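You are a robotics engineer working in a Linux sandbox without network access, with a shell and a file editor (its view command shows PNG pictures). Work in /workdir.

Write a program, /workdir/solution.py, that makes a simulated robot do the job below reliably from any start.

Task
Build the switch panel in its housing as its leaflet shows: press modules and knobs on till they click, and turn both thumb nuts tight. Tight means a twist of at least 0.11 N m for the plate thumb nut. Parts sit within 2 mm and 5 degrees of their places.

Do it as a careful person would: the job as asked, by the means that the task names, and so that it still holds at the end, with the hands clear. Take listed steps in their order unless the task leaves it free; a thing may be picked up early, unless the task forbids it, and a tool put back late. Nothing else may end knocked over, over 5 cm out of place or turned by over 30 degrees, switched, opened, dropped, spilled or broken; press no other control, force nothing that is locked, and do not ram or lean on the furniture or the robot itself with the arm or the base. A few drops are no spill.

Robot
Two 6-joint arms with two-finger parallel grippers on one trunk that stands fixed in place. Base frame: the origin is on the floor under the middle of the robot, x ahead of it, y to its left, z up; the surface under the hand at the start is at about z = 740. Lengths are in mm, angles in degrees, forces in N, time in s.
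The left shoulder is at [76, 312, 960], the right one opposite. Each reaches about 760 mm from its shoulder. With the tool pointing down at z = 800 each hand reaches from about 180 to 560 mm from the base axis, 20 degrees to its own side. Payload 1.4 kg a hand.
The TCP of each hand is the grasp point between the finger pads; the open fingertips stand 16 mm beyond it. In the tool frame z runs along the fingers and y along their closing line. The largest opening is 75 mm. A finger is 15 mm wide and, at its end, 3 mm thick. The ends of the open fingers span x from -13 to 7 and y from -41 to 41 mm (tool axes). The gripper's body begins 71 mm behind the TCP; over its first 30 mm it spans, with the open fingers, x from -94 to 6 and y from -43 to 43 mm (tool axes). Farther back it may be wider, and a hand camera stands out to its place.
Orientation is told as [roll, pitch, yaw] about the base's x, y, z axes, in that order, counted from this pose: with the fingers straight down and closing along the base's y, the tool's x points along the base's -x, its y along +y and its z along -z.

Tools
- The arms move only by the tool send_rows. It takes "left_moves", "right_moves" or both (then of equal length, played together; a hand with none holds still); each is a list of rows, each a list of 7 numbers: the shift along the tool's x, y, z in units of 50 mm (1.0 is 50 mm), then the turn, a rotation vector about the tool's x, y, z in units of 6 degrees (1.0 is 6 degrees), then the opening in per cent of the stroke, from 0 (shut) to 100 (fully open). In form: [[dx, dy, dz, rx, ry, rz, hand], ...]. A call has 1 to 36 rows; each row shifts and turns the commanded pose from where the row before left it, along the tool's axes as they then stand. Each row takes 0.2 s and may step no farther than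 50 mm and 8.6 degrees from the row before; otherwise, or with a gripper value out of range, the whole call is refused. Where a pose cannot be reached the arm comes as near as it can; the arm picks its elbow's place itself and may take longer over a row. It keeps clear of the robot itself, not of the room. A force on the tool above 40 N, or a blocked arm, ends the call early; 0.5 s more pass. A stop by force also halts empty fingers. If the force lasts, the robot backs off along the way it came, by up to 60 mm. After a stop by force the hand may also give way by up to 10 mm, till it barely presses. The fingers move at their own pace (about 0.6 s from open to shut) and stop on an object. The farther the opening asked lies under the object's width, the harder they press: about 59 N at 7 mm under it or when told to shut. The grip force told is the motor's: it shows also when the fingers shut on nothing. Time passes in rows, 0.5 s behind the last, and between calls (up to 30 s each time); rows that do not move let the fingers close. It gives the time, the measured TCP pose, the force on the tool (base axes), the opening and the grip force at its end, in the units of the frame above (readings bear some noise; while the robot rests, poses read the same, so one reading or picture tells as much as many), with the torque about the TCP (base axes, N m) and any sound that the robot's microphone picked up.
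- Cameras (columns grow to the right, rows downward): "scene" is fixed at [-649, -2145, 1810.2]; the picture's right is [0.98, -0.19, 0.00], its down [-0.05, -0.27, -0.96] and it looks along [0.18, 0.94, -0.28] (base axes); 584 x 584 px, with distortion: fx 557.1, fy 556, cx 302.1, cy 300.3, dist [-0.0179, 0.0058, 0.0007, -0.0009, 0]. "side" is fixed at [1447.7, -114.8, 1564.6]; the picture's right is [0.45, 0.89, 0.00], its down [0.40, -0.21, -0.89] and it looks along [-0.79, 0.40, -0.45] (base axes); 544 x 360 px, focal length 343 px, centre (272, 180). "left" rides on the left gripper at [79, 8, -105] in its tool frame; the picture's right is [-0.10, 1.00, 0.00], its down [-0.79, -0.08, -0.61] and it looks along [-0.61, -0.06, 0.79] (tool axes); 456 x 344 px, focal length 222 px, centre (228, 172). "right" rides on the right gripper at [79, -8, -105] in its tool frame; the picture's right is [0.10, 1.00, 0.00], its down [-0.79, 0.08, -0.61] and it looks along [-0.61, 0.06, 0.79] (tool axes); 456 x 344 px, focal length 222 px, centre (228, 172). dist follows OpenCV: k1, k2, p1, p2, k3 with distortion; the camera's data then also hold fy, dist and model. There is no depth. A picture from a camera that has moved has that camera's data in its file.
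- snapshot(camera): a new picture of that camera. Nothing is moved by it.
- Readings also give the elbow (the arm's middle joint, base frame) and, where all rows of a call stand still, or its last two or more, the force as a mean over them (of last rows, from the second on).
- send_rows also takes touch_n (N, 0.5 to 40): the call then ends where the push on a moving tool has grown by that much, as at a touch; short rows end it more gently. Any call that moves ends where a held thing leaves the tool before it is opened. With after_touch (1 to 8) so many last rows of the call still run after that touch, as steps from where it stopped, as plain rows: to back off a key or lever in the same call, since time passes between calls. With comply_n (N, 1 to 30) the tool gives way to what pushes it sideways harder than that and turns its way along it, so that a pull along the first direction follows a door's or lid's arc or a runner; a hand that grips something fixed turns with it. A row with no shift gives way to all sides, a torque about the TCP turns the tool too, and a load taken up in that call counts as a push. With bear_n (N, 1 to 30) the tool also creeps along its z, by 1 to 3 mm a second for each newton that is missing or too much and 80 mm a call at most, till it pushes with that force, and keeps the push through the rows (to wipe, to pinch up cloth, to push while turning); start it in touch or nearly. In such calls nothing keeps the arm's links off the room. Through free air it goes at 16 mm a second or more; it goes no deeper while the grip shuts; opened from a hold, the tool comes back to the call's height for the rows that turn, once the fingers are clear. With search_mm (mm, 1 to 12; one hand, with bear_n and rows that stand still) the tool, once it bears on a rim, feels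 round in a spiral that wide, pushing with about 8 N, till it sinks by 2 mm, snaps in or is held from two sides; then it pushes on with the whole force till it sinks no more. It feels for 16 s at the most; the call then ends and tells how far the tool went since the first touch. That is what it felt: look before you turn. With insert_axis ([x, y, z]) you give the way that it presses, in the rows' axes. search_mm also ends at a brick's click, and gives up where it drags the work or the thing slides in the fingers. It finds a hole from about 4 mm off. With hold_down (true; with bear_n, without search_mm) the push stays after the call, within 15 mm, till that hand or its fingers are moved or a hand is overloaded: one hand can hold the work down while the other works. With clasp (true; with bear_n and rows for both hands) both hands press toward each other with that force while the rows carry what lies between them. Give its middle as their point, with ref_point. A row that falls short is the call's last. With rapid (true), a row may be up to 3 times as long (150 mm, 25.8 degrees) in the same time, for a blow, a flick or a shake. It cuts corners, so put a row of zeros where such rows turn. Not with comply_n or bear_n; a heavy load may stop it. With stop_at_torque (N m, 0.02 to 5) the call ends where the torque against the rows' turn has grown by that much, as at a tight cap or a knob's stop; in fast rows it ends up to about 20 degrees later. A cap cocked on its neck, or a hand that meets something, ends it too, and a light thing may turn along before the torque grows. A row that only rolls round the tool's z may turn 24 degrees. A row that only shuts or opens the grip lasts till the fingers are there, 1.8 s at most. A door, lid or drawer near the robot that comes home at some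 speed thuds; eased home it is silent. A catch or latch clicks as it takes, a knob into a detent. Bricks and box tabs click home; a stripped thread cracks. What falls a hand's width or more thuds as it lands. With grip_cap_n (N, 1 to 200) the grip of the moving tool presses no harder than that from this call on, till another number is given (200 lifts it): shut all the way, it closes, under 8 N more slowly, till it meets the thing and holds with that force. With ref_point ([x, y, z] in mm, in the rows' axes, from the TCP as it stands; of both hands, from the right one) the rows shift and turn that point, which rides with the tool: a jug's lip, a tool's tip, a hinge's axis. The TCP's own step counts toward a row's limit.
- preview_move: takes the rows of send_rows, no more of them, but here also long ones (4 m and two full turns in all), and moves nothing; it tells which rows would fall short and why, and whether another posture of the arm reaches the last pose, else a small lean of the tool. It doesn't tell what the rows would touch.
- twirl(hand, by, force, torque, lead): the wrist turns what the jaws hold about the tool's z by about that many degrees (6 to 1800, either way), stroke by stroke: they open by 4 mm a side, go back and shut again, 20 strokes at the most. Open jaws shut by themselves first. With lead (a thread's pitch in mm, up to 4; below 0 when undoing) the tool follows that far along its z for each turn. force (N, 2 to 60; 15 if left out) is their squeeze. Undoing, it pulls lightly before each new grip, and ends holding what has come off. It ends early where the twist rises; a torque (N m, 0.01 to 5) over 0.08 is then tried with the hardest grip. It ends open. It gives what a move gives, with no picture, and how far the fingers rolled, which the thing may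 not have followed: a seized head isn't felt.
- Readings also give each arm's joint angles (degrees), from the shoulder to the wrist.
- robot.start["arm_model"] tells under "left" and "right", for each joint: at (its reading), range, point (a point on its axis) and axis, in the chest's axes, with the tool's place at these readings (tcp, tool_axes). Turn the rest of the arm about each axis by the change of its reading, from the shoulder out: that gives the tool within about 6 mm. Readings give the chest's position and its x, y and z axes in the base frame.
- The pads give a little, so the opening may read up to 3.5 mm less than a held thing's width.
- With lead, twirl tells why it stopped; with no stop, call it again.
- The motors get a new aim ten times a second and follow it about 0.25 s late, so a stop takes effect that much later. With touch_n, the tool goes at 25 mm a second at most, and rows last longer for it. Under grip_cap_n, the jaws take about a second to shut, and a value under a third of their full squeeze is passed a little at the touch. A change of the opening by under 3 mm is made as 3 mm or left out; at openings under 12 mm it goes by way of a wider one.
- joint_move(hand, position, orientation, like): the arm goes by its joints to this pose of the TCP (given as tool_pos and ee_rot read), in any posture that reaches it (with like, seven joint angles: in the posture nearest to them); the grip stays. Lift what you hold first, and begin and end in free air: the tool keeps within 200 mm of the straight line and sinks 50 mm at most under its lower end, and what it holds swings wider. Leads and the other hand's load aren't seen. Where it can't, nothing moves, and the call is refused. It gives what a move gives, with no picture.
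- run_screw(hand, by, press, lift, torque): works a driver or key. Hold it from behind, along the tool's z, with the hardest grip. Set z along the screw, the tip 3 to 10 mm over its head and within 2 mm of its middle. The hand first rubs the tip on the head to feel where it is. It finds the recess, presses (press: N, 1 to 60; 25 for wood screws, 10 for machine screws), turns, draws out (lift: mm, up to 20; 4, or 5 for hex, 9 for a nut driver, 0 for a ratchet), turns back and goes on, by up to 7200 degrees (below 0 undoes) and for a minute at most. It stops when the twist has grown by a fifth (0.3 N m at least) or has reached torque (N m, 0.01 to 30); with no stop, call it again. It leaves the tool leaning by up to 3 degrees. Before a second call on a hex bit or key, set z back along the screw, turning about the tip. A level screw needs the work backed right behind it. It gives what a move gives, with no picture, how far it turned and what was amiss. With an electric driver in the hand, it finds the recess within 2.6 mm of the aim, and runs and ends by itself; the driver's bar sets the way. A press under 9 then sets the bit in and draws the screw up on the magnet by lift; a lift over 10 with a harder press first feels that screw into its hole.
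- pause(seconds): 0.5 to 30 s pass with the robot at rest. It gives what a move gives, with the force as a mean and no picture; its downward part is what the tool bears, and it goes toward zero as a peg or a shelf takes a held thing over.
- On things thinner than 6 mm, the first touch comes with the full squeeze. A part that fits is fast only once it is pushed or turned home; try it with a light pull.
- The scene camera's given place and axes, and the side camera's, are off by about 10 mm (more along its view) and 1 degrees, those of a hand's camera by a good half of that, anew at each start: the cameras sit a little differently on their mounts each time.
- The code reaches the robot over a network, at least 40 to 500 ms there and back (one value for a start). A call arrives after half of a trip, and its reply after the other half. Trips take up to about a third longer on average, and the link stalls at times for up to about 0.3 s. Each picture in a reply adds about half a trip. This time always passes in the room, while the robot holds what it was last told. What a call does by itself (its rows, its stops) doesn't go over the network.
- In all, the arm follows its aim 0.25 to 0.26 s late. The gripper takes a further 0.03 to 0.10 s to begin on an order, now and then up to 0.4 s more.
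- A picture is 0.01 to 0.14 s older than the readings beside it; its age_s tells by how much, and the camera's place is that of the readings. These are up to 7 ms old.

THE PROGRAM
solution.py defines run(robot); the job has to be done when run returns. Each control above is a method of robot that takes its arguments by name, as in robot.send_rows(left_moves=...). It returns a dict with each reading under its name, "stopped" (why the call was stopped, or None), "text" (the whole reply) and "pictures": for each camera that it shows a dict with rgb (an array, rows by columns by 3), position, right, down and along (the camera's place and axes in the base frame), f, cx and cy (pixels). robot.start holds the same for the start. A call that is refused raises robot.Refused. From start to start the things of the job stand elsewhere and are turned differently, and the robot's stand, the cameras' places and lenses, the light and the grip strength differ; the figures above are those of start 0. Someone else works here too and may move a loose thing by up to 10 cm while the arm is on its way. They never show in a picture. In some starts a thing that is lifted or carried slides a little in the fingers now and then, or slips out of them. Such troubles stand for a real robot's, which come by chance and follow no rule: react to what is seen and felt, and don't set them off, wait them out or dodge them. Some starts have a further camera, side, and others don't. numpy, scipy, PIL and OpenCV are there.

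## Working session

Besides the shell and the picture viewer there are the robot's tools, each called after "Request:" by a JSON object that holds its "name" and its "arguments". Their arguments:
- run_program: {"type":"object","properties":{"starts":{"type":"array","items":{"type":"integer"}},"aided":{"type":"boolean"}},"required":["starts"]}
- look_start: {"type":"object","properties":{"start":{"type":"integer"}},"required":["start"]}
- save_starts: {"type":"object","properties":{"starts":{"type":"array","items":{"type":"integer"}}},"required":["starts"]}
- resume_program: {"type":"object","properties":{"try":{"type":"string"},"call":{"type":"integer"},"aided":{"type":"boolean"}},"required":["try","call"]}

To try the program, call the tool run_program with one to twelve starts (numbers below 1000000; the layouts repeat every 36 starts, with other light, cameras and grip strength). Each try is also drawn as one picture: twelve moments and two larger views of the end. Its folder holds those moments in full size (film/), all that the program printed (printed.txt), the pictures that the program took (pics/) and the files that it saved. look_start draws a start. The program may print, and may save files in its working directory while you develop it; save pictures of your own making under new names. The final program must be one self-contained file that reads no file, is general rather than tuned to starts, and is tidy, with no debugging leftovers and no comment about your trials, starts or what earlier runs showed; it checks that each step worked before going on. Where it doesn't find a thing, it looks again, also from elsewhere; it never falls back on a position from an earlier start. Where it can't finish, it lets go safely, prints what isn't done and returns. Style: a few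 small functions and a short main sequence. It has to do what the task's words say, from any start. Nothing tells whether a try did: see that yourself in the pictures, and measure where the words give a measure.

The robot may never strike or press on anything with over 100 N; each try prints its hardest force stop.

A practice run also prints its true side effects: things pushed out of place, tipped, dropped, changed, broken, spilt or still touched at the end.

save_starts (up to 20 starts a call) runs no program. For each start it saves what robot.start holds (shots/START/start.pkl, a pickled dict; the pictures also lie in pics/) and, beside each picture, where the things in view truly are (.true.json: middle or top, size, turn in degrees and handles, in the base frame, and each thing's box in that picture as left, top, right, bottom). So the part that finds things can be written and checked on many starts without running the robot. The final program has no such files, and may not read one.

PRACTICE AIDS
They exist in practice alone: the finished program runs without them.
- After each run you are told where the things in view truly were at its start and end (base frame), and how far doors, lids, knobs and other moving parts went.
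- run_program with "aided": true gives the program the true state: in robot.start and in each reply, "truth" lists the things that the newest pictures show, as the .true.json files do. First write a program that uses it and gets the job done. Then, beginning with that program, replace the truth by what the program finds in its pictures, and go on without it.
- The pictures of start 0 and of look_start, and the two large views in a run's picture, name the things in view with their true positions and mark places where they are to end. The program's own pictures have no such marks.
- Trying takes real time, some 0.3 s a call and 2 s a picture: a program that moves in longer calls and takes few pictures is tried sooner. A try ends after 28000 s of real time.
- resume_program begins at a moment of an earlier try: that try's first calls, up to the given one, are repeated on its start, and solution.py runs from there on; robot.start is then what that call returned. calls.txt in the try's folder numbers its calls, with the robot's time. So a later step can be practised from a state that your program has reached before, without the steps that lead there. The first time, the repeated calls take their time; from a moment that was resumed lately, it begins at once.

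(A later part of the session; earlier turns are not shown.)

```bash
cd /workdir; cat src/f_parts.py src/g_setup.py
```

```text
# ---------------------------------------------------------------- the parts
# The housing's origin is the middle of its top face; each part's is the middle of its underside.

HOUSING_TOP = BENCH + 43
SLOTS = {"blue": (34, -31), "white": (34, 0), "black": (34, 31),
         "green": (-34, -31), "yellow": (-34, 0), "red": (-34, 31)}
DIMMERS = ("yellow", "blue", "black")
STUDS = ((0, 60), (0, -60))


class Part:
    """A loose part; called with the eye's place, it gives its edge model.

    seat: where it belongs in the housing; rim: how far over that it first meets its counterpart;
    drop: how far it sinks from there at least once it has entered; size: its width between the
    fingers; room: how much wider they open; tips: where on it they end (x, z); swing: how far the
    hand turns it either way; solids: boxes that stand for it; middle: the height of its middle;
    across: its widths there, by axis; rests: the turns that lay it on each of its faces; stand: the
    height of what it is laid out on; area: its size in a picture (mm2); hunt: how to search for it;
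    sure: the score that a sighting needs; weight: in N; place and score: where it was last seen,
    from the housing, and by how much that sighting was better than sure.
    """

    drop, weight, swing, stand, is_round = 6, 0, 0, 0, False
    across, rests = {}, [(0, 0, 0)]
    place, score, fitted, dropped = None, 0, False, False

    def __call__(self, eye):
        edges = self.edges(eye)
        return edges if self.is_round else edges[in_sight(eye, edges[:, :3], self.solids)]

    @property
    def ample(self):
        """The score at which a search may end."""
        return 0.3 if self.dropped else 0.12

    def guesses(self, view, mask, level):
        return [pose([*p[:2], level]) for p in blobs(view, mask, level + self.middle, *self.area)]

    def lowest(self, T):
        return min(apply(T, corners(box))[:, 2].min() for box in self.solids)

    def seated(self):
        return np.add(self.solids, [*self.seat[:2], 0, 0, self.seat[2], self.seat[2]])

    def lying(self, turn):
        """Its pose when it lies so turned on the level 0, with its middle over the origin."""
        T = pose(R=rot(turn)) @ pose((0, 0, -self.middle))
        return moved(T, (0, 0, -self.lowest(T)))

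    def resting(self, T):
        """T turned the least way onto one of the part's faces."""
        ups = [T[:3, :3] @ (rot(turn)[2] * [s, s, 1]) for turn in self.rests for s in (1, -1)]
        return moved(T, turn=np.degrees(np.cross(max(ups, key=lambda up: up[2]), (0, 0, 1))))

    def pin(self, view, mask, guess, turn, hunt):
        """Score and pose of the part round the guess, if it lies so turned."""
        rest = self.lying(turn)

        def model(eye):
            edges = self(apply(inv(rest), eye))
            return np.c_[apply(rest, edges[:, :3]), edges[:, 3:6] @ rest[:3, :3].T, edges[:, 6]]
        score, T = pin_down(view, guess, model, *hunt, lambda T: fill(view, mask, T @ rest, self.core))
        return score, T @ rest

    def spot(self, view, housing, expected=None):
        """Scores and poses of all that looks like the part; with an expected pose, only near that.

        A dropped part may lie on any of its faces, on the bench or on the housing.
        """
        mask, found = colour_mask(view, self.colour), []
        for level in (BENCH, HOUSING_TOP + 2) if self.dropped else (BENCH + self.stand,):
            high, hunt = level > HOUSING_TOP, self.hunt
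            if self.dropped:
                hunt = hunt[0], span(180, 12), (30, 30, 4, 0.5 + 6 * high, 0.5 + 6 * high, 15)
            for guess in self.guesses(view, mask, level):
                near = expected is None or norm(gap(guess, expected)[:2]) < 130
                if near and not (high and np.abs(gap(guess, housing)[:2]).max() > 85):
                    for turn in self.rests if self.dropped else self.rests[:1]:
                        score, T = self.pin(view, mask, guess, turn, hunt)
                        found.append((score - 0.1 * high, T))
        if expected is not None:
            found.append(pin_down(view, expected, self, (3, 3, 3), (0,), (3, 3, 2, 0.3, 0.3, 1.5),
                                  lambda T: min(fill(view, mask, T, self.core) / 0.7, 1)))
        return found

    def grasp(self, lean):
        """The tool's pose on the part for fitting it."""
        tips = finger_corners(0, 1)[0] * [1, 0, 1]
        return hand_at(np.r_[self.tips[0], 0, self.tips[1]] - apply(hand_at((0, 0, 0), 0, lean), tips), 0, lean)


class Module(Part):
    size, room, rim, tips, sure, middle, area = 20.1, 25, 24.8, (-1, 27.4), 0.5, 20, (250, 4500)
    rests = [(0, 0, 0), (0, 82.2, 0), (85, 0, 0)]
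    core = grid(span(18, 6), span(9, 6), np.arange(4, 25, 5))
    hunt = (22, 14, 5), span(90, 10), (30, 30, 3, 0.5, 0.5, 15)
    BOXES = [(0, 0, 41.2, 22.7, 0, 24.8), (0, 0, 48, 27, 24.8, 25.8), (0, 0, 31.5, 21.2, 25.8, 36)]
    EDGES = np.vstack([box_edges(box) for box in BOXES])

    def __init__(self, colour):
        self.name, self.colour, self.seat = f"{colour} module", colour, (*SLOTS[colour], -24.8)
        if colour in DIMMERS:
            self.solids = self.BOXES + [(0, 0, 8, 8, 36, 49)]
        else:
            self.solids, self.rests = self.BOXES + [(0, 0, 24, 14, 36, 40.5)], self.rests + [(0, 180, 0)]
        self.across = {0: 44, 1: 23, 2: self.solids[-1][5] - 2}

    def edges(self, eye):
        return self.EDGES


class Plate(Part):
    name, colour, seat = "cover plate", "brass", (0, 0, 2.3)
    size, room, rim, tips, sure, middle, area = 69, 6, 13.5, (-2, 5.5), 0.65, 3, (2500, 40000)
    stand, weight = 12, 1.4
    core = grid([-60, -10, 60], span(60, 30), [3])
    hunt = (50, 40, 4), span(40, 5), (60, 60, 5, 1, 1, 10)
    EDGES = np.vstack([rectangle(0, 0, 150, 150, z, 0, 10) for z in (0, 3)] + [box_edges((0, 0, 12.6, 69.8, 3, 14.9))]
                      + [rectangle(x, y, 33.5, 22.4, 3, 0, 4) for x, y in SLOTS.values()]
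                      + [circle(x, y, 2.8, 3, 0, 8) for x, y in STUDS])
    solids = ([(x, 0, a, 150, 0, 3) for x, a in ((-62.9, 24.2), (0, 34.5), (62.9, 24.2))] + [(0, 0, 12.6, 69.8, 3, 14.9)]
              + [(0, y, 150, b, 0, 3) for y, b in ((-58.6, 32.8), (-15.5, 8.6), (15.5, 8.6), (58.6, 32.8))])

    def edges(self, eye):
        return self.EDGES


class Round(Part):
    is_round, room, stand, middle = True, 14, 8, 9
    rests = [(0, 0, 0), (0, 90, 0), (0, 180, 0)]
    hunt = (14, 10, 9), (0,), (20, 20, 4, 0.3, 0.3, 0.1)


class Knob(Round):
    size, rim, tips, sure, drop, area, across = 23.2, 11, (-2, 7.5), 0.72, 5, (250, 1100), {1: 23}
    core = grid(span(7, 7), span(7, 7), [2, 8, 14])
    solids = [(0, 0, 24, 24, 0, 17)]

    def __init__(self, colour):
        self.name, self.colour, self.seat = f"{colour} knob", colour, (*SLOTS[colour], 14.3)

    def edges(self, eye):
        return drum_edges(eye, 12.35, 0, 17.7, 4.5)


class Nut(Round):
    name, colour, swing, middle = "thumb nut", "steel", 40, 7
    size, rim, tips, sure, drop, area, across = 17.4, 10.5, (-2, 6.5), 0.68, 3.6, (100, 700), {1: 17}
    core = circle(0, 0, 6.2, 14, n=12)[:, :3]
    solids = [(0, 0, 19, 19, 4.1, 14), (0, 0, 12, 12, 0, 4.1)]

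    def __init__(self, stud):
        self.seat = (*stud, 5.2)

    def edges(self, eye):
        body = 9.4, 4.1, 14.2
        return np.vstack([drum_edges(eye, *body), circle(0, 0, 2.65, 14.2 * (eye[2] > 7), np.sign(eye[2] - 7), 10),
                          past_drum(eye, drum_edges(eye, 6.4, 0.2, 3.8, n=20), *body)])

    def guesses(self, view, mask, level):
        found = [pose([*p[:2], level]) for p in dark_spots(view, level + 14, 2.6)]
        found = [T for T in found if fill(view, mask, T, self.core) > 0.8]
        return found + super().guesses(view, mask, level) if self.dropped else found


class Panel:
    """The housing with what has been fitted so far; called with the eye's place, its edge model."""

    OUTLINE = np.vstack([line((-56, s * 73.2, 0), (56, s * 73.2, 0), 0, 14, 0) for s in (1, -1)]
                        + [line((s * 73.1, -68, 2.2), (s * 73.1, 68, 2.2), 0, 16, 0) for s in (1, -1)]
                        + [line((s * 62, t * 73.1, 2.2), (s * 71, t * 73.1, 2.2), 0, 4, 0) for s, t in grid([1, -1], [1, -1])])
    COVERED = np.vstack([rectangle(0, 0, 150.9, 150.7, z, 0, 14) for z in (2.3, 5.2)]
                        + [rectangle(0, 0, 12.7, 69.8, z, 0, 4) for z in (5.2, 17.1)])

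    def __init__(self):
        self.modules, self.plate = [Module(colour) for colour in SLOTS], Plate()
        self.nuts, self.knobs = [Nut(stud) for stud in STUDS], [Knob(colour) for colour in DIMMERS]
        self.parts = self.modules + [self.plate] + self.nuts + self.knobs

    def __call__(self, eye):
        edges, foot = ([self.COVERED], (34.1, 21.7, 5.2)) if self.plate.fitted else ([self.OUTLINE], (49, 27.2, 1.5))
        for module in self.modules:
            x, y, _ = module.seat
            if module.fitted:
                edges += [rectangle(x, y, *foot, 0, 4), rectangle(x, y, 32.1, 20.5, 12.5, 0, 4)]
            else:
                edges.append(rectangle(x, y, 42.7, 23.7, 0, 1))
        edges = np.vstack(edges)
        return edges[in_sight(eye, edges[:, :3], self.solids())]

    def solids(self):
        boxes = [(0, 0, 146, 146, -43, 0)] + [(x, y, 5, 5, 0, 15) for x, y in STUDS]
        return boxes + [box for part in self.parts if part.fitted for box in part.seated()]


# ---------------------------------------------------------------- calibration

def find_mount(arm):
    """Where the camera really sits, from the open fingers in its picture."""
    view = View(arm.robot.snapshot(camera=arm.side)["pictures"][arm.side], np.eye(4))

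    def model(eye):
        return finger_edges(arm.width)
    told = inv(arm.told_mount)
    T = view.sweep(told, model, grid(span(16, 1), span(16, 1), span(24, 1.5)), blur=2)[0]
    T, share, _ = view.fit(T, model, (10, 10, 10, 0.4, 0.4, 0.4), (3, 2, 2, 1.5), told)
    arm.mount = inv(T)
    return share > 0.7


def fit_offsets(arm, sightings, housing):
    """Joint offsets, and the housing's pose, that agree with all sightings of the housing."""
    def errors(x):
        H = upright([x[6], x[7], HOUSING_TOP], x[8])
        gaps = [gap(arm.chain(q + x[:6])[0] @ seen, H) * [1, 1, 1, 3, 3, 3] for q, seen in sightings]
        return np.r_[np.concatenate(gaps), x[:6] / [0.3, 1, 1, 3, 1, 3]]
    x = least_squares(errors, np.r_[arm.offset, housing[:2, 3], yaw_of(housing)], loss="soft_l1").x
    arm.offset = x[:6]
    return upright([x[6], x[7], HOUSING_TOP], x[8])


def calibrate(arm, panel):
    """Finds the housing and, from several sides of it, how far the readings are off."""
    s, sightings, housing = (1 if arm.side == "left" else -1), [], None
    note("mount", find_mount(arm))

    def sight(guess, reach, yaws):
        view = arm.look()
        score, T = pin_down(view, guess, panel, reach, yaws, (60, 60, 30, 6, 6, 6))
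        if score > 0.8:
            sightings.append((arm.link.copy(), inv(arm.pose) @ T))
            return fit_offsets(arm, sightings, T)
        return housing

    for x, y, yaw in ((440, 110, -25), (400, 20, -10), (470, 200, -20), (460, 0, -40)):
        if housing is None:
            arm.move(hand_at((x, s * y, 920), s * yaw, 18), rest=4)
            housing = sight(pose(arm.pose[:3, 3] * [1, 1, 0] + [*rot([0, 0, s * yaw])[:2, 0] * 150, HOUSING_TOP]),
                            (110, 110, 15), span(8, 4))
    if housing is None:
        raise Failed("the housing was not found")
    for x, y, z, yaw, lean in ((-70, 50, 100, -55, 25), (-70, 10, 90, -15, 28), (-60, 40, 80, 5, 38), (-30, 20, 70, -20, 42)):
        goal = hand_at(apply(housing, (x, s * y, z)), s * yaw, lean)
        while not arm.reaches(goal):
            goal = moved(goal, (-10, s * 5, 0))
        arm.move(goal, rest=4)
        housing = sight(housing, (10, 10, 6), (0,))
    arm.housing = housing
    note("calibrated", arm.side, len(sightings), arm.offset, housing[:3, 3], yaw_of(housing))
```

```bash
cd /workdir; cat src/h_handle.py
```

```text
# ---------------------------------------------------------------- looking for parts

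SURVEY = {"left": ((330, 230, 960, 0, 5), (430, 260, 960, 0, 28), (420, 120, 930, -25, 15),
                   (400, 330, 940, -25, 15), (330, 110, 940, 20, 10), (480, 150, 930, 15, 30),
                   (280, 170, 930, 0, -20)),
          "right": ((380, -120, 880, 0, 0), (420, -100, 930, 25, 15), (360, -30, 900, -15, 5),
                    (470, -170, 890, 0, 25), (350, -200, 900, 20, 5), (280, -130, 930, 0, -20))}


def lifted(T, z):
    """The tool pose T raised to the height z, where the wrist can no longer lean the hand back."""
    return moved(T, (0, 0, z - T[2, 3]), T[:3, 1] * min(-np.degrees(np.arcsin(T[2, 0])), 0))


def rise(arm, z=860):
    if arm.pose[2, 3] < z - 5:
        arm.move(lifted(arm.pose, z), step=20, rest=2, push=0)


def park(arm):
    goal = hand_at((300, 330 if arm.side == "left" else -330, 950))
    if norm(gap(goal, arm.pose)) > 30:
        rise(arm, 880)
        arm.grip = 100.0
        arm.move(goal)


def sole(arms, arm):
    """Gets the other arm out of this one's way."""
    for other in arms:
        if other is not arm:
            park(other)
    return arm


def sightings(arm, panel, parts, expected=None):
    """Takes a picture; for each part, its best score and place.

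    Of several good sightings, the one nearest to the expected pose, or else to the seat, counts.
    """
    view, found = arm.look(), []
    if not any(part.dropped for part in parts):
        view.hide_boxes(arm.housing, panel.solids())
    for other in panel.parts:
        if other.fitted and other.colour in [part.colour for part in parts]:
            view.hide_boxes(arm.housing, other.seated())
    for part in parts:
        wish = arm.housing @ pose(part.seat) if expected is None else expected
        score, T = max(part.spot(view, arm.housing, expected), default=(0, np.eye(4)),
                       key=lambda f: min(f[0], part.sure + part.ample) - norm(gap(f[1], wish)[:3]) / 1000)
        found.append((score - part.sure, inv(arm.housing) @ part.resting(twin(T, wish))))
    return found


def survey(arm, panel, parts, stops=5):
    """Looks from one place after another until all the parts have been seen well."""
    rise(arm)
    arm.grip = 100.0
    for x, y, z, yaw, lean in SURVEY[arm.side][:stops]:
        parts = [part for part in parts if part.score < part.ample]
        if parts:
            arm.move(hand_at((x, y, z), yaw, lean))
            for part, (score, place) in zip(parts, sightings(arm, panel, parts)):
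                if score > part.score:
                    part.score, part.place = score, place
                    note("survey", part.name, score, place[:3, 3], yaw_of(place), tilt_of(place))


def search(arms, panel, part):
    """Looks for a part that is not where it was, first on the side where it was, at last on any face."""
    side = "left" if part.place is not None and part.place[1, 3] > -30 else "right"
    part.score = 0
    for arm in sorted(arms, key=lambda a: a.side != side):
        if part.score < part.ample:
            survey(sole(arms, arm), panel, [part], None)
    if part.score <= 0:
        if part.dropped:
            raise Failed(f"the {part.name} was not found")
        part.dropped = True
        search(arms, panel, part)


# ---------------------------------------------------------------- picking

ROOM = [(0, 0, 310, 1000, 0, 905), (0, 0, 3000, 3000, 0, BENCH + 1)]    # the robot's crossbeam, the bench
Grasp = namedtuple("Grasp", "arm pose size room")


def bearing(arm, T):
    x, y = T[:2, 3] - arm.points[0, :2]
    return np.degrees(np.arctan2(y, x))


def facing(arm, part, place):
    """The part's pose in the base frame; one that is round from above is turned to face the shoulder."""
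    T = arm.housing @ place
    return moved(T, turn=(0, 0, bearing(arm, T) - yaw_of(T))) if part.is_round and abs(T[2, 2]) > 0.7 else T


def seat_of(arm, part):
    return facing(arm, part, pose(part.seat))


def is_clear(arm, panel, part, tool, X):
    """Whether the tool's points X can come down to this pose with nothing but the part in their way."""
    things = [(np.eye(4), ROOM), (arm.housing, panel.solids())]
    things += [(arm.housing @ p.place, p.solids) for p in panel.parts if p is not part and p.score > 0 and not p.fitted]
    above = tool[:3, 3] + [0, 0, 5000]
    return all(in_sight(apply(inv(T), above), apply(inv(T) @ tool, X), boxes).all() for T, boxes in things)


def fitting_grasp(arms, panel, part):
    """The steepest grasp that is clear and reaches both the part and its seat without stretching the arm."""
    part.place = twin(part.place, np.eye(4))
    if tilt_of(part.place) > 20:
        return None
    for elbow, leans in ((44, (32, 35, 38, 41, 44)), (32, (38, 41, 44, 47)), (24, (44, 47, 50, 53, 56))):
        for lean in leans:
            for arm in sorted(arms, key=lambda a: norm(seat_of(a, part)[:3, 3] - a.points[0])):
                seat, grasp = seat_of(arm, part), part.grasp(lean)
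                places = [facing(arm, part, part.place), seat @ pose((0, 0, part.rim + 20))]
                places += [seat @ upright((0, 0, 0), s * part.swing) for s in (1, -1)]
                if (all(arm.reaches(T @ grasp, elbow) for T in places)
                        and is_clear(arm, panel, part, places[0] @ grasp, hand_points(part.size + part.room))):
                    return Grasp(arm, grasp, part.size, part.room)
    return None


def pinches(arm, panel, part):
    """All clear grasps that close level across the part's middle, each with how much it is to be avoided.

    The hand leans far only where it points away from the shoulder.
    """
    T, sight = facing(arm, part, part.place), line(arm.mount[:3, 3], (10, 0, 0), n=10)[:, :3]
    for axis, size in part.across.items():
        for y in (T[:3, axis], -T[:3, axis]) if abs(T[2, axis]) < 0.15 else ():
            yaw = np.degrees(np.arctan2(-y[0], y[1]))
            roll = abs(yaw - bearing(arm, T))
            leans = range(-30, 60, 5) if roll < 50 else range(-15, 30, 5) if roll < 97 else []
            for lean, short in grid(leans, [10, 13.5]):
                tool = hand_at(apply(T, (0, 0, part.middle)), yaw, lean) @ pose((0, 0, -short))
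                if (arm.reaches(tool, 25) and arm.reaches(moved(tool, (0, 0, 50)), 25)
                        and is_clear(arm, panel, part, tool, np.vstack([hand_points(size + 20), sight]))):
                    yield Grasp(arm, inv(T) @ tool, size, 20), 3 * short + roll / 20 + 15 * (axis == 2), lean


def free_spot(arm, panel, part):
    """A place with room on the bench, facing outward; for a tipped part, where the hand leans farthest."""
    others = np.array([(arm.housing @ p.place)[:2, 3] for p in panel.parts if p is not part and p.place is not None])
    outward, radius = 1 if arm.side == "left" else -1, 305 if tilt_of(part.place) > 20 else 380
    spots = [upright((*arm.points[0, :2], BENCH), a * outward) @ pose((radius, 0, 0)) for a in range(-20, 16, 5)]

    def room(T):
        track = apply(T, grid(np.arange(-150, 91, 20), [0], [0]))
        return min(norm(track[:, None, :2] - others, axis=2).min(), 110)
    return max(spots, key=room)


def righting_grasp(arms, panel, part, steep):
    """A grasp, and a pose to set the part down in, that leave it as upright and square as one move can."""
    options = []
    for arm in arms:
        spot = free_spot(arm, panel, part)
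        for grasp, cost, lean in pinches(arm, panel, part):
            cost += abs(lean - 10) * (3 if steep else 0.1) + norm(gap(spot, arm.housing @ part.place)[:3]) / 100
            for new in range(-30, 60, 5):
                T = hand_at((0, 0, 0), 0, new) @ inv(grasp.pose)
                T, rest = moved(T, (0, 0, -part.lowest(T))), part.resting(T)
                fall, askew = norm(gap(rest, T)[3:]), abs((yaw_of(rest) + 90) % 180 - 90) * (tilt_of(rest) < 20)
                if fall < 17:
                    options.append((cost + tilt_of(rest) + fall + askew / 2 + abs(new - 10) / 10, grasp, spot @ T))
    for _, grasp, T in sorted(options, key=lambda option: option[0]):
        tool = T @ grasp.pose
        if grasp.arm.reaches(tool, 25) and is_clear(grasp.arm, panel, part, tool, hand_points(grasp.size + 10)):
            return grasp, T
    raise Failed(f"the {part.name} lies where no hand can take it")


def approach(grasp, panel, part):
    """Brings the open fingers round the part, looking on the way. False if it is not as it was."""
    arm, room = grasp.arm, grasp.room
    arm.anchor()
    arm.grip = 100.0
    for height in (65, 30, 0):
        T = facing(arm, part, part.place)
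        goal = T @ grasp.pose
        if height:
            back = moved(goal, goal[:3, 0] * [0.5, 0.5, 0] * height + [0, 0, height])
            there = arm.move(back if is_clear(arm, panel, part, back, hand_points(75)) else moved(goal, (0, 0, height)))
        else:
            arm.grip = min(100.0, (grasp.size + room) / 0.75)
            there = arm.move(moved(goal, (0, 0, 30)), moved(goal, (0, 0, 20)), step=10)
            if there:
                n = arm.settle(goal, (2, room / 6, 3, 2, 2, 2), height=16)
                arm.land(goal, (0, 0, 0), -1)
                note("down", n, gap(arm.pose, goal), "tilt", 180 - tilt_of(goal))
                arm.settle(goal, (1.5, 1, 2, 1.5, 2, 1.5))
        part.score, part.place = sightings(arm, panel, [part], T)[0]
        change = gap(facing(arm, part, part.place), T)
        note("spot", height, part.score, change, tilt_of(part.place))
        if not there or part.score <= 0 or norm(change[:3]) > 8 + height / 2 or norm(change[3:]) > 15:
            return False
    note("settle", arm.settle(facing(arm, part, part.place) @ grasp.pose, (1, 0.7, 1.2, 1.5, 2, 1)))
    return True


def take(grasp, panel, part, slack):
    """Grips the part, checks its width between the fingers and lifts it. Whether that worked."""
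    arm = grasp.arm
    if approach(grasp, panel, part):
        arm.jaws(0, grip_cap_n=200)
        note("shut", arm.side, arm.width)
        if abs(arm.width - grasp.size) < slack:
            arm.held, arm.weight = inv(arm.pose) @ facing(arm, part, part.place), part.weight
            rise(arm, 875)
            return True
        arm.jaws(grasp.size + grasp.room)
    rise(arm)
    return False


def let_go(arm):
    arm.held, arm.weight = None, 0
    arm.jaws(arm.width + 8)
    T = moved(arm.pose, arm.pose[:3, 2] * [-7, -7, 0] + [0, 0, 25])
    arm.move(T, lifted(T, T[2, 3] + 35), step=10, push=0)


def set_down(arm, part, T):
    """Sets the held part down in the pose T."""
    goal = T @ inv(arm.held)
    rise(arm, 875)
    arm.move(lifted(goal, 875), moved(goal, (0, 0, 20)), step=20)
    arm.settle(goal, height=12)
    arm.land(goal, (0, 0, 0), 2)
    part.place = inv(arm.housing) @ part.resting(arm.pose @ arm.held)
    let_go(arm)


def pick(arms, panel, part):
    """Takes the part from wherever it lies now, righting it first if need be. Returns the grasp."""
    misses = 0
    for _ in range(14):
        if part.score <= 0:
            search(arms, panel, part)
        grasp, misses = None if misses > 2 and part.across else fitting_grasp(arms, panel, part), misses + 1
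        if grasp is None:
            grasp, T = righting_grasp(arms, panel, part, misses > 2)
            note("righting", grasp.arm.side, grasp.size, tilt_of(part.place), yaw_of(part.place), "lean", 180 - tilt_of(grasp.arm.housing @ part.place @ grasp.pose), "->", T[:3, 3], tilt_of(T), yaw_of(T))
            sole(arms, grasp.arm)
            if take(grasp, panel, part, 5.5):
                set_down(grasp.arm, part, T)
                part.stand = misses = 0
        else:
            sole(arms, grasp.arm)
            if part is panel.plate:
                rehearse(grasp, panel, part)
            if take(grasp, panel, part, 2.5):
                return grasp
    raise Failed(f"the {part.name} could not be picked up")
```

```bash
cd /workdir; cat src/i_fit.py; cat dev/m1.py dev/m2.py dev/m3.py dev/m4.py dev/build.sh; ls src/z* 2>/dev/null && cat src/z*
```

```text
# ---------------------------------------------------------------- fitting

CLICKS = {"snap", "click"}


def find_panel(arm, view, panel):
    """Updates where the housing is, as this arm's readings have it here."""
    prior = upright(arm.housing[:3, 3], yaw_of(arm.housing))
    share, T = pin_down(view, prior, panel, (3, 3, 3), (0,), (3, 3, 3, 0.5, 0.5, 0.5))
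    if share > 0.5:
        arm.housing = T
    return share, gap(T, prior)


def rehearse(grasp, panel, part):
    """Measures the housing with the empty hand held as it will hold the part over it."""
    arm = grasp.arm
    arm.grip = 100.0
    goal = seat_of(arm, part) @ pose((0, 0, part.rim + 20)) @ grasp.pose
    arm.move(moved(goal, (-25, 0, 25)), goal)
    for _ in range(2):
        arm.settle(goal, (2, 2, 3, 2, 2, 2))
        note("rehearse", *find_panel(arm, arm.look(), panel), gap(arm.pose, goal))
    rise(arm, 875)


def holds(arm, part):
    return abs(arm.width - part.size) < 2.5


def measure(arm, panel, part):
    """Looks at the held part and, unless that covers it, at the panel; updates where they are."""
    if arm.width < part.size / 2:
        raise Slipped
    view, guess = arm.look(), arm.pose @ arm.held
    score, T = pin_down(view, guess, part, (3, 3, 3), (0,), (1, 1, 1, 0.3, 0.3, 0.3))
    for turn in (-8, 0, 8):
        slid = pin_down(view, moved(guess, turn=turn * arm.pose[:3, 1]), part, (6, 3, 6), (0,), (4, 2, 4, 2, 4, 0.5))
        if slid[0] > score + 0.1:
            note("SLID", score, slid[0], gap(slid[1], guess))
            score, T = slid
    arm.held = inv(arm.pose) @ T
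    view.hide_boxes(T, part.solids)
    seen = find_panel(arm, view, panel) if part is not panel.plate else ()
    note("measure", score, gap(T, guess), *seen, "off", off_seat(arm, part))


def off_seat(arm, part):
    """How far the held part is off its seat, along the seat's axes."""
    seat = seat_of(arm, part)
    return (gap(arm.pose @ arm.held, seat).reshape(2, 3) @ seat[:3, :3]).ravel()


def over_seat(arm, part, x, y, z):
    """The tool pose that has the held part this far off its seat."""
    return seat_of(arm, part) @ pose((x, y, z)) @ inv(arm.held)


def height_on_axis(arm, part, T):
    """How far off the seat's axis, and how high over the seat, the line of sight to a round part passes.

    A picture tells that far better than it tells the part's distance.
    """
    eye, p = apply(inv(seat_of(arm, part)), [(arm.pose @ arm.mount)[:3, 3], T[:3, 3]])
    ray = p - eye
    p = p - ray * (p[:2] @ ray[:2]) / (ray[:2] @ ray[:2])
    note("  axis", norm(p[:2]), p[2])
    return norm(p[:2]), p[2]


def bear(arm, part, x, y):
    """Lands the part on the rim and bears on it lightly. Returns the aim that does so."""
    at = arm.held[:3, 3]
    aim = arm.land(over_seat(arm, part, x, y, part.rim), at, 2) + arm.load(arm.angles, (0, 0, -3), at)
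    note("  landed", off_seat(arm, part) - [0, 0, part.rim, 0, 0, 0])
    arm.send([aim], 2)
    return aim


def peck(arm, panel, part, x, y):
    """Whether a round part slides onto its pin at this spot."""
    bear(arm, part, x, y)
    note("  peck", off_seat(arm, part) - [0, 0, part.rim, 0, 0, 0])
    housing = arm.housing
    measure(arm, panel, part)
    aside, height = height_on_axis(arm, part, arm.pose @ arm.held)
    near = norm(off_seat(arm, part)[:2]) < 5
    arm.housing = housing
    return near and aside < 2 and height < part.rim - part.drop


def stir(arm, panel, part, x, y):
    """Whether a flat part drops in at this spot as it is stirred on the rim, harder each turn."""
    aim, q = bear(arm, part, x, y), arm.angles
    for turn in range(7):
        off = off_seat(arm, part)
        note("  stir", turn, off - [0, 0, part.rim, 0, 0, 0])
        if off[2] < part.rim - part.drop:
            return True
        if norm(off[:2]) > 5 or turn == 6:
            return False
        a = (turn + np.arange(1, 9) / 8) * 2 * np.pi
        radius = 0.8 + 0.55 * a / (2 * np.pi)
        arm.send([aim + arm.load(q, f, arm.held[:3, 3]) for f in np.c_[radius * np.cos(a), radius * np.sin(a), 0 * a]], 0)


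def enter(arm, panel, part):
    """Starts the held part into or onto its counterpart, trying round the place seen."""
    arm.move(over_seat(arm, part, -25, 0, part.rim + 40), over_seat(arm, part, 0, 0, part.rim + 16), step=25)
    measure(arm, panel, part)
    spots = np.array([(0, 0), (-1, 0), (1, 0), (0, 0.7), (0, -0.7), (-2, 0), (2, 0), (0, 0)])
    for x, y in -2 * spots if part.is_round else spots + (0.5, 0):
        at = arm.held[:3, 3]
        arm.move(over_seat(arm, part, x, y, part.rim + 8), push=0)
        n = arm.settle(over_seat(arm, part, x, y, part.rim), (1, 1, 2.5, 1, 1.5, 1), at, 6)
        measure(arm, panel, part)
        m = arm.settle(over_seat(arm, part, x, y, part.rim), (0.5, 0.4, 2.5, 1, 1.5, 0.7), at, 4.5)
        note("settled", x, y, n, m, off_seat(arm, part))
        if (peck if part.is_round else stir)(arm, panel, part, x, y):
            return True
    return False


def relax(arm):
    """Takes the load off the arm without moving the tool."""
    for _ in range(2):
        arm.send([arm.aim_for(arm.angles, np.zeros(6))], 2)


def press(arm, part, pushes):
    """Slides the part home and presses, push after push, until it clicks. Returns how high it stayed."""
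    arm.heard, arm.weight = set(), 0
    x, y = off_seat(arm, part)[:2] + [0.6, 0]
    goal = over_seat(arm, part, x, y, 0)
    arm.move(goal, step=4, push=3)
    q = arm.solve(goal, arm.angles)[0]
    for push in pushes:
        note("  press", push, off_seat(arm, part), arm.force, arm.heard)
        if arm.heard & CLICKS:
            break
        arm.send([arm.aim_for(q, arm.heading) + arm.load(q, (0, 0, -push), arm.held[:3, 3])], 3)
    height = off_seat(arm, part)[2]
    arm.send([arm.aim_for(q, np.zeros(6))], 3)
    relax(arm)
    note("pressed", height, off_seat(arm, part), arm.heard)
    return height


def click_home(grasp, panel, part):
    press(grasp.arm, part, (8, 13, 18, 23, 28, 32))
    return bool(grasp.arm.heard & CLICKS)


def lay_down(grasp, panel, part):
    return press(grasp.arm, part, (5, 9)) < 3


def is_down(arm, panel, nut):
    """Whether the picture shows the nut at the foot of its stud."""
    view, seat = arm.look(), seat_of(arm, nut)
    score, T = pin_down(view, seat, nut, (3, 3, 6), (0,), (2, 2, 5, 0.3, 0.3, 0.3))
    view.hide_boxes(T, nut.solids)
    note("is_down", score, *find_panel(arm, view, panel))
    aside, height = height_on_axis(arm, nut, T)
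    return score > 0.5 and aside < 2.5 and height < 1.8


def stroke(arm, nut, hold, grip):
    """Takes a new hold of the nut and turns it on; yields the twist read after every 20 degrees."""
    arm.jaws(nut.size + 15)
    arm.anchor()
    arm.move(*map(hold, range(-30, nut.swing + 1, 10)), push=0)
    arm.settle(hold(nut.swing), (2, 2, 2.5, 3, 3, 4), tries=5)
    arm.jaws(0, grip_cap_n=grip)
    if arm.width < nut.size / 2:
        raise Slipped
    for angle in range(nut.swing - 20, -nut.swing - 1, -20):
        if holds(arm, nut) and arm.move(hold(angle + 10), hold(angle), push=1, turn=5.1, rest=2):
            yield arm.moment[2] + np.cross(arm.pose[:3, 3] - seat_of(arm, nut)[:3, 3], arm.force)[2] / 1000
    note("  stroke", grip, arm.width, gap(arm.pose, hold(angle)), arm.band[1:4], arm.centre[1:4])
    arm.move(arm.pose, push=0, rest=1)


def screw_down(grasp, panel, nut):
    """Runs the nut down stroke by stroke, until the twist has risen well over that of idle turning."""
    arm, seat = grasp.arm, seat_of(grasp.arm, nut)

    def hold(angle):
        return seat @ upright((0, 0, -1.5), angle) @ grasp.pose
    tool, arm.held, twists, grip, stalls = inv(arm.held), None, [], 30, 0
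    arm.move(*[seat @ upright((0, 0, 5), -a) @ tool for a in range(0, nut.swing + 1, 10)], push=2, turn=5.1)
    relax(arm)
    for _ in range(50):
        for twist in stroke(arm, nut, hold, grip):
            twists.append(twist)
            rises = np.sort(twists) - min(np.median(twists), 0.17)
            if len(rises) > 8 and rises[-2] > 0.18:
                note("  tight", np.array(twists[-8:]) * 10)
                relax(arm)
                arm.jaws(nut.size + 15)
                arm.move(moved(hold(0), (0, 0, 10)), push=0)
                if is_down(arm, panel, nut):
                    return True
                twists, stalls = [min(twist, np.median(twists)) for twist in twists], stalls + 1
                break
        note("     ", np.array(twists[-4:]) * 10)
        if stalls > 2:
            break
        if twists and max(twists[-4:]) > np.median(twists) + 0.1:
            grip = min(grip + 7, 51)
    let_go(arm)
    raise Failed("a thumb nut does not run down its stud")


def fit(arms, panel, part):
    """Fits one part; after a mishap it starts over."""
    secure = {Plate: lay_down, Nut: screw_down}.get(type(part), click_home)
    for _ in range(5):
        note("=====", part.name)
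        try:
            grasp = pick(arms, panel, part)
            part.fitted = enter(grasp.arm, panel, part) and secure(grasp, panel, part)
            if part.fitted:
                return let_go(grasp.arm)
            set_down(grasp.arm, part, facing(grasp.arm, part, part.place))
        except Slipped:
            note("SLIPPED")
            part.score, part.dropped = 0, True
            for arm in arms:
                arm.held, arm.weight = None, 0
                rise(arm)
    raise Failed(f"the {part.name} is not in its place")


def run(robot):
    arms, panel = [Arm(robot, "left"), Arm(robot, "right")], Panel()
    try:
        for arm in reversed(arms):
            calibrate(sole(arms, arm), panel)
            survey(arm, panel, panel.parts)
        for part in panel.parts:
            fit(arms, panel, part)
            checkpoint(arms, panel)
    except Failed as problem:
        print("Not done:", problem)
    finally:
        save(*arms, panel)
    for arm in arms:
        park(arm)
    print(NOW[0])
def run(robot):
    *arms,panel=restore(robot)
    try:
        for part in panel.parts:
            if not part.fitted:
                fit(arms, panel, part)
                checkpoint(arms, panel)
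    except Failed as problem:
        print("Not done:", problem)
    finally:
        save(*arms, panel)
    for arm in arms:
        park(arm)
def run(robot):
    arms, panel = [Arm(robot, "left"), Arm(robot, "right")], Panel()
    try:
        for arm in reversed(arms):
            calibrate(sole(arms, arm), panel)
            survey(arm, panel, panel.parts)
        for part in panel.modules:
            fit(arms, panel, part)
            checkpoint(arms, panel)
    except Failed as problem:
        print("Not done:", problem)
    finally:
        save(*arms, panel)
    for arm in arms:
        park(arm)
def drop(arms,panel,part,f):
    g=pick(arms,panel,part);arm=g.arm
    goal=over_seat(arm,part,-25,0,part.rim+40);d=gap(goal,arm.pose)
    arm.move(moved(arm.pose,d[:3]*f,d[3:]*f))
    arm.held,arm.weight=None,0;arm.grip=min(100.,(part.size+6)/.75)
    arm.move(moved(arm.pose,rng.normal(size=3)*[15,15,0]+[0,0,10],rng.normal(size=3)*4));arm.jaws(75)
    part.score,part.dropped=0,True
    note('DROPPED',part.name,f,(inv(arm.housing)@arm.pose)[:3,3],truth(arm.robot,part.colour if part.colour!='steel' else 'plate'))
def run(robot):
    global rng
    rng=np.random.default_rng(int(abs(robot.start['left_tool_pos'][0])*10))
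    arms, panel = [Arm(robot, "left"), Arm(robot, "right")], Panel()
    try:
        for arm in reversed(arms):
            calibrate(sole(arms, arm), panel)
            survey(arm, panel, panel.parts)
        for part in panel.modules:
            try:
                drop(arms,panel,part,rng.uniform(0,0.3))
                fit(arms, panel, part)
            except Failed as p:
                note('FAILED',p);break
            checkpoint(arms, panel)
    finally:
        save(*arms, panel)
    for arm in arms:
        park(arm)
#!/bin/sh
# usage: build.sh experiment.py
cat /workdir/src/[a-y]_*.py /workdir/dev/hooks.py "$1" > /workdir/solution.py
```

```bash
cd /workdir; cat dev/hooks.py; cat dev/brief.sh; cat dev/odd.py; cat dev/last.py; cat dev/lib.py; cat dev/sub.py; cat dev/resume.py; cat dev/truth.py; ls runs | tail -20
```

```text
import pickle
np.set_printoptions(precision=1,suppress=True,linewidth=200)
LOG=[];NOTES=[];SENDS=[];NOW=[0,0]
def dump():
    pickle.dump(LOG,open('log.pkl','wb'));pickle.dump(SENDS,open('sends.pkl','wb'));open('notes.txt','w').write('\n'.join(NOTES)+'\n')
def note(*a):
    NOTES.append('%4d %3d '%(NOW[0],len(LOG)-1)+' '.join('%.2f'%x if isinstance(x,(float,np.floating)) else re.sub(r'\s+',' ',str(x)).replace('[ ','[') for x in a))
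def P(x,y,z,yaw=0,lean=0): return hand_at((x,y,z),yaw,lean)
_look=Arm.look
def look(self,tag=''):
    v=_look(self);LOG.append(dict(tag=tag,side=self.side,rgb=np.uint8(v.rgb),cam=v.cam,mount=self.mount,width=self.width,link=self.link.copy(),offset=self.offset.copy(),housing=self.housing,held=self.held,time=self.reply['time']));return v
Arm.look=look
_send=Arm.send
def send(self,aims,rest=2,*a,**o):
    q0,a0=self.q.copy(),self.aim.copy();r=_send(self,aims,rest,*a,**o);NOW[0]=self.reply['time']
    SENDS.append(dict(side=self.side,q0=q0,a0=a0,aims=aims,rest=rest,q=self.q.copy(),heading=self.heading.copy(),band=self.band.copy(),centre=self.centre.copy(),force=self.force,moment=self.moment,time=NOW[0],width=self.width))
    if not r: note('STOP',str(self.reply['stopped'])[:110],self.force)
    if 'out of reach' in self.reply['text']: note('REACH')
    h=re.findall('heard: .*',self.reply['text'])
    if h: note('   ',h)
    return r
Arm.send=send
def truth(robot,name):
    T=robot.snapshot(camera='side' if 'side' in robot.start['pictures'] else 'scene').get('truth',[])
    return [(t['centre'],t['yaw'],t['tilt'],t['foot_top_z']) for t in T if t['name'].startswith(name)]
def sound(arm): return [l for l in arm.reply['text'].split('\n') if not l.startswith(('left','right','time','chest'))]
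def state(arm): return {k:getattr(arm,k) for k in ('offset','link','band','centre','heading','grip','aim','command','mount','told_mount','housing','held','weight','zero','points','axes','home','limits')}
def save(L,R,panel):
    dump();pickle.dump(dict(left=state(L),right=state(R),fitted=sum(p.fitted for p in panel.parts)),open('state.pkl','wb'))

def checkpoint(arms,panel):
    n=sum(p.fitted for p in panel.parts)
    pickle.dump(dict(left=state(arms[0]),right=state(arms[1]),fitted=n,time=NOW[0],places=[(p.place,p.score) for p in panel.parts]),open('state%d.pkl'%n,'wb'))
#!/bin/sh
# notes without the idle strokes
awk '/  stroke|^ *[0-9]+ +-?[0-9]+   *\[/{n++; keep[n%4]=$0; next} {if(n){print "   ..." n/2 " strokes"; for(i=n-3;i<=n;i++) if(i>0) print keep[i%4]; n=0} print}' /workdir/runs/$1/notes.txt | cut -c1-160
"""odd events of the runs with this prefix"""
import sys,glob,re
for r in sorted(glob.glob('/workdir/runs/'+sys.argv[1]+'*')):
    L=open(r+'/notes.txt').read().split('\n');out=[];part='';tries=0;seen=set()
    for l in L:
        w=l.split()
        if len(w)<3: continue
        nums=[float(x) for x in re.findall(r'-?\d+\.?\d*',' '.join(w[3:]))]
        if w[2]=='=====':
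            if tries>2: out.append('%s: %d tries'%(part,tries))
            part=' '.join(w[3:5]);tries=0
            if part in seen and part!='thumb nut': out.append('%s again %s'%(w[0],part))
            seen.add(part)
        if w[2]=='settled': tries+=1
        if w[2] in('STOP','SLIPPED','REACH'): out.append('%s v%s %s %s'%(w[0],w[1],part,re.sub(r'stopped in |\(the readings.*|; the commanded.*','',' '.join(w[2:]))[:75]))
        if w[2]=='spot' and (nums[1]<0.05 or max(map(abs,nums[2:4]))>14): out.append('%s v%s %s spot %s %s %s'%(w[0],w[1],part,w[3],w[4],nums[2:4]))
        if w[2]=='measure' and (nums[0]<.55 or max(map(abs,nums[1:4]))>1.6): out.append('%s v%s %s measure %s %s'%(w[0],w[1],part,w[3],nums[1:7]))
        if w[2]=='settled' and max(nums[2:4])>90: out.append('%s %s unsettled'%(w[0],part))
    print(r.split('/')[-1],'t=%s'%[l for l in L if l.strip()][-1].split()[0]);
    for o in out[:int(sys.argv[2]) if len(sys.argv)>2 else 10]: print('    ',o)
from lib import *
V=logviews(sys.argv[1]);ks=[int(k) for k in sys.argv[2].split(',')];b=[int(k) for k in sys.argv[3].split(',')] if len(sys.argv)>3 else (0,0,456,344);s=float(sys.argv[4]) if len(sys.argv)>4 else 1
sheet([flip(np.uint8(V[k].rgb[:,:,::-1])) for k in ks],'../v/a.png',int(1830//((b[2]-b[0])*s)),s,b,[k%len(V) for k in ks])
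import glob,pickle,sys,time
for f in sorted(glob.glob('/workdir/src/[a-y]_*.py')): exec(compile(open(f).read(),f,'exec'))
from data import *
np.set_printoptions(precision=2,suppress=True,linewidth=190)
def drawm(view,T,model,s=2,col=(0,255,255),out=None,mask=False):
    if out is None:
        im=np.uint8(view.rgb[:,:,::-1]).copy()
        if mask: im[view.hidden>0]=im[view.hidden>0]//2+np.uint8([60,0,60])
        out=cv2.resize(im,None,fx=s,fy=s,interpolation=cv2.INTER_CUBIC)
    if T is not None:
      for p in view.project(apply(T,view.edges_of(T,model)[:,:3])):
        if np.abs(p).max()<2000: cv2.circle(out,tuple(np.int32(((p+0.5)*s-0.5)*16)),14,col,-1,16,4)
    return out
def flip(im): return cv2.rotate(im,cv2.ROTATE_180)
def crop(view,T,model,s=4,half=40,z=15,**k):
    im=cv2.copyMakeBorder(drawm(view,T,model,s,**k),half*s,half*s,half*s,half*s,0)
    c=np.int32(np.clip(view.project(apply(T,[0,0,z])),0,view.size-1)*s)
    return flip(im[c[1]:c[1]+2*half*s,c[0]:c[0]+2*half*s])
def logviews(run):
    out=[]
    for d in pickle.load(open(f'../runs/{run}/log.pkl','rb')):
        if isinstance(d,dict) and 'rgb' in d:
            v=View(dict(rgb=d['rgb'],f=222.4,cx=228,cy=172),d['cam'],d['mount'],d['width']);v.d=d;v.tool=d['cam']@inv(d['mount']);out.append(v)
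    return out
def bundle(items,make,p0,psd,spread,its=5,reach=2):
    """items: [view,T,extra]; make(p,extra)->model(eye); returns p"""
    p=np.array(p0,float);m=len(p);T0=[i[1] for i in items]
    for it in range(its):
        N=m+6*len(items);A=np.zeros((N,N));b=np.zeros(N);res=[]
        for i,(v,T,x) in enumerate(items):
            eye=apply(inv(T),v.cam[:3,3]);E,vis=make(p,x,eye);n,off,sh=v.match(T,E,reach);ok=~np.isnan(off)&vis;uv=v.project(apply(T,E[:,:3]))
            def f(z):
                E2=make(p+z[:m],x,eye)[0]
                return ((v.project(apply(moved(T,z[m:m+3],z[m+3:]),E2[:,:3]))-uv)*n).sum(1)[ok] if len(E2)==len(E) else np.zeros(ok.sum())
            J=np.array([f(e*1e-4)/1e-4 for e in np.eye(m+6)]).T;r=off[ok];w=1/(1+(r/.4)**2)/.4**2;k=np.r_[0:m,m+6*i:m+6+6*i]
            A[np.ix_(k,k)]+=J.T@(J*w[:,None]);b[k]+=J.T@(w*r);res.append(np.median(np.abs(r)))
            pw=1/np.array(spread)**2;A[k[m:],k[m:]]+=pw;g=gap(T0[i],T);b[k[m:]]+=pw*g
        pw=1/np.array(psd)**2;A[:m,:m]+=np.diag(pw);b[:m]+=pw*(p0-p)
        x=np.linalg.solve(A,b);p+=x[:m]
        for i,z in enumerate(items): z[1]=moved(z[1],x[m+6*i:m+3+6*i],x[m+3+6*i:m+6+6*i])
    print('res',np.median(res),np.max(res),'\np',p,'\nsd',np.sqrt(np.diag(inv(A))[:m]));return p
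def hits(v,T,model,s=4,box=None):
    out=cv2.resize(np.uint8(v.rgb[:,:,::-1]),None,fx=s,fy=s,interpolation=cv2.INTER_CUBIC)
    E=v.edges_of(T,model);n,off,sh=v.match(T,E,1.5);uv=v.project(apply(T,E[:,:3]))
    for p,o,k in zip(uv,off,sh):
        if k: cv2.circle(out,tuple(np.int32(((p+0.5)*s-0.5)*16)),26,(255,0,255) if np.isnan(o) else (0,255,255) if abs(o)<.5 else (0,0,255),-1,16,4)
    out=flip(out)
    return out if box is None else out[box[1]*s:box[3]*s,box[0]*s:box[2]*s]
def logarm(run,side):
    a=Arm.__new__(Arm);a.__dict__.update(pickle.load(open(f'../runs/{run}/state.pkl','rb'))[side]);a.side=side;return a
def sends(run): return pickle.load(open(f'../runs/{run}/sends.pkl','rb'))
def sub(p,*pairs):
    p='/workdir/'+p;s=open(p).read()
    for a,b in pairs:
        assert a in s,(p,a)
        s=s.replace(a,b)
    open(p,'w').write(s)
"""usage: resume.py run experiment.py [n fitted] -> solution.py with that run's saved state; prints the call to resume at"""
import sys,base64,glob,pickle
run,exp=sys.argv[1:3];n=sys.argv[3] if len(sys.argv)>3 else ''
raw=open(f'/workdir/runs/{run}/state{n}.pkl','rb').read();blob=base64.b64encode(raw).decode()
src=''.join(open(f).read() for f in sorted(glob.glob('/workdir/src/[a-y]_*.py')))+open('/workdir/dev/hooks.py').read()
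src+=f'''
import base64
STATE=pickle.loads(base64.b64decode("{blob}"))
def restore(robot):
    arms=[]
    for side in ('left','right'):
        a=Arm.__new__(Arm);a.weight=a.bumps=0;a.__dict__.update(STATE[side]);a.robot,a.side,a.heard=robot,side,set();a.read(robot.start);arms.append(a)
    panel=Panel()
    for p in panel.parts[:STATE.get('fitted',6)]: p.fitted=True
    for p,(place,score) in zip(panel.parts,STATE.get('places',[])): p.place,p.score=place,score
    return arms+[panel]
'''
open('/workdir/solution.py','w').write(src+open(exp).read())
t=pickle.loads(raw).get('time',1e9)
print([l for l in open(f'/workdir/runs/{run}/calls.txt') if 'send_rows' in l and float(l.split()[1])<t+.4][-1])
import glob,json,pickle,numpy as np
def layout(n):
    out={}
    for f in sorted(glob.glob(f'/workdir/shots/{n%36}/**/*.true.json',recursive=True)):
        d=json.load(open(f));L=d if isinstance(d,list) else d.get('things',d)
        for t in L:
            k=t['name']+(' %d'%round(t['centre'][1]) if 'thumb' in t['name'] else '');out[k]=t
    return out
033_start1022
033_start1023
033_start1024
033_start1026
033_start1027
033_start1028
034_start1042
035_start1010
035_start1014
036_start1010
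036_start1015
036_start1016
036_start1018
037_start1010
037_start1015
037_start1016
037_start1018
038_start1015
038_start1016
038_start1018
```

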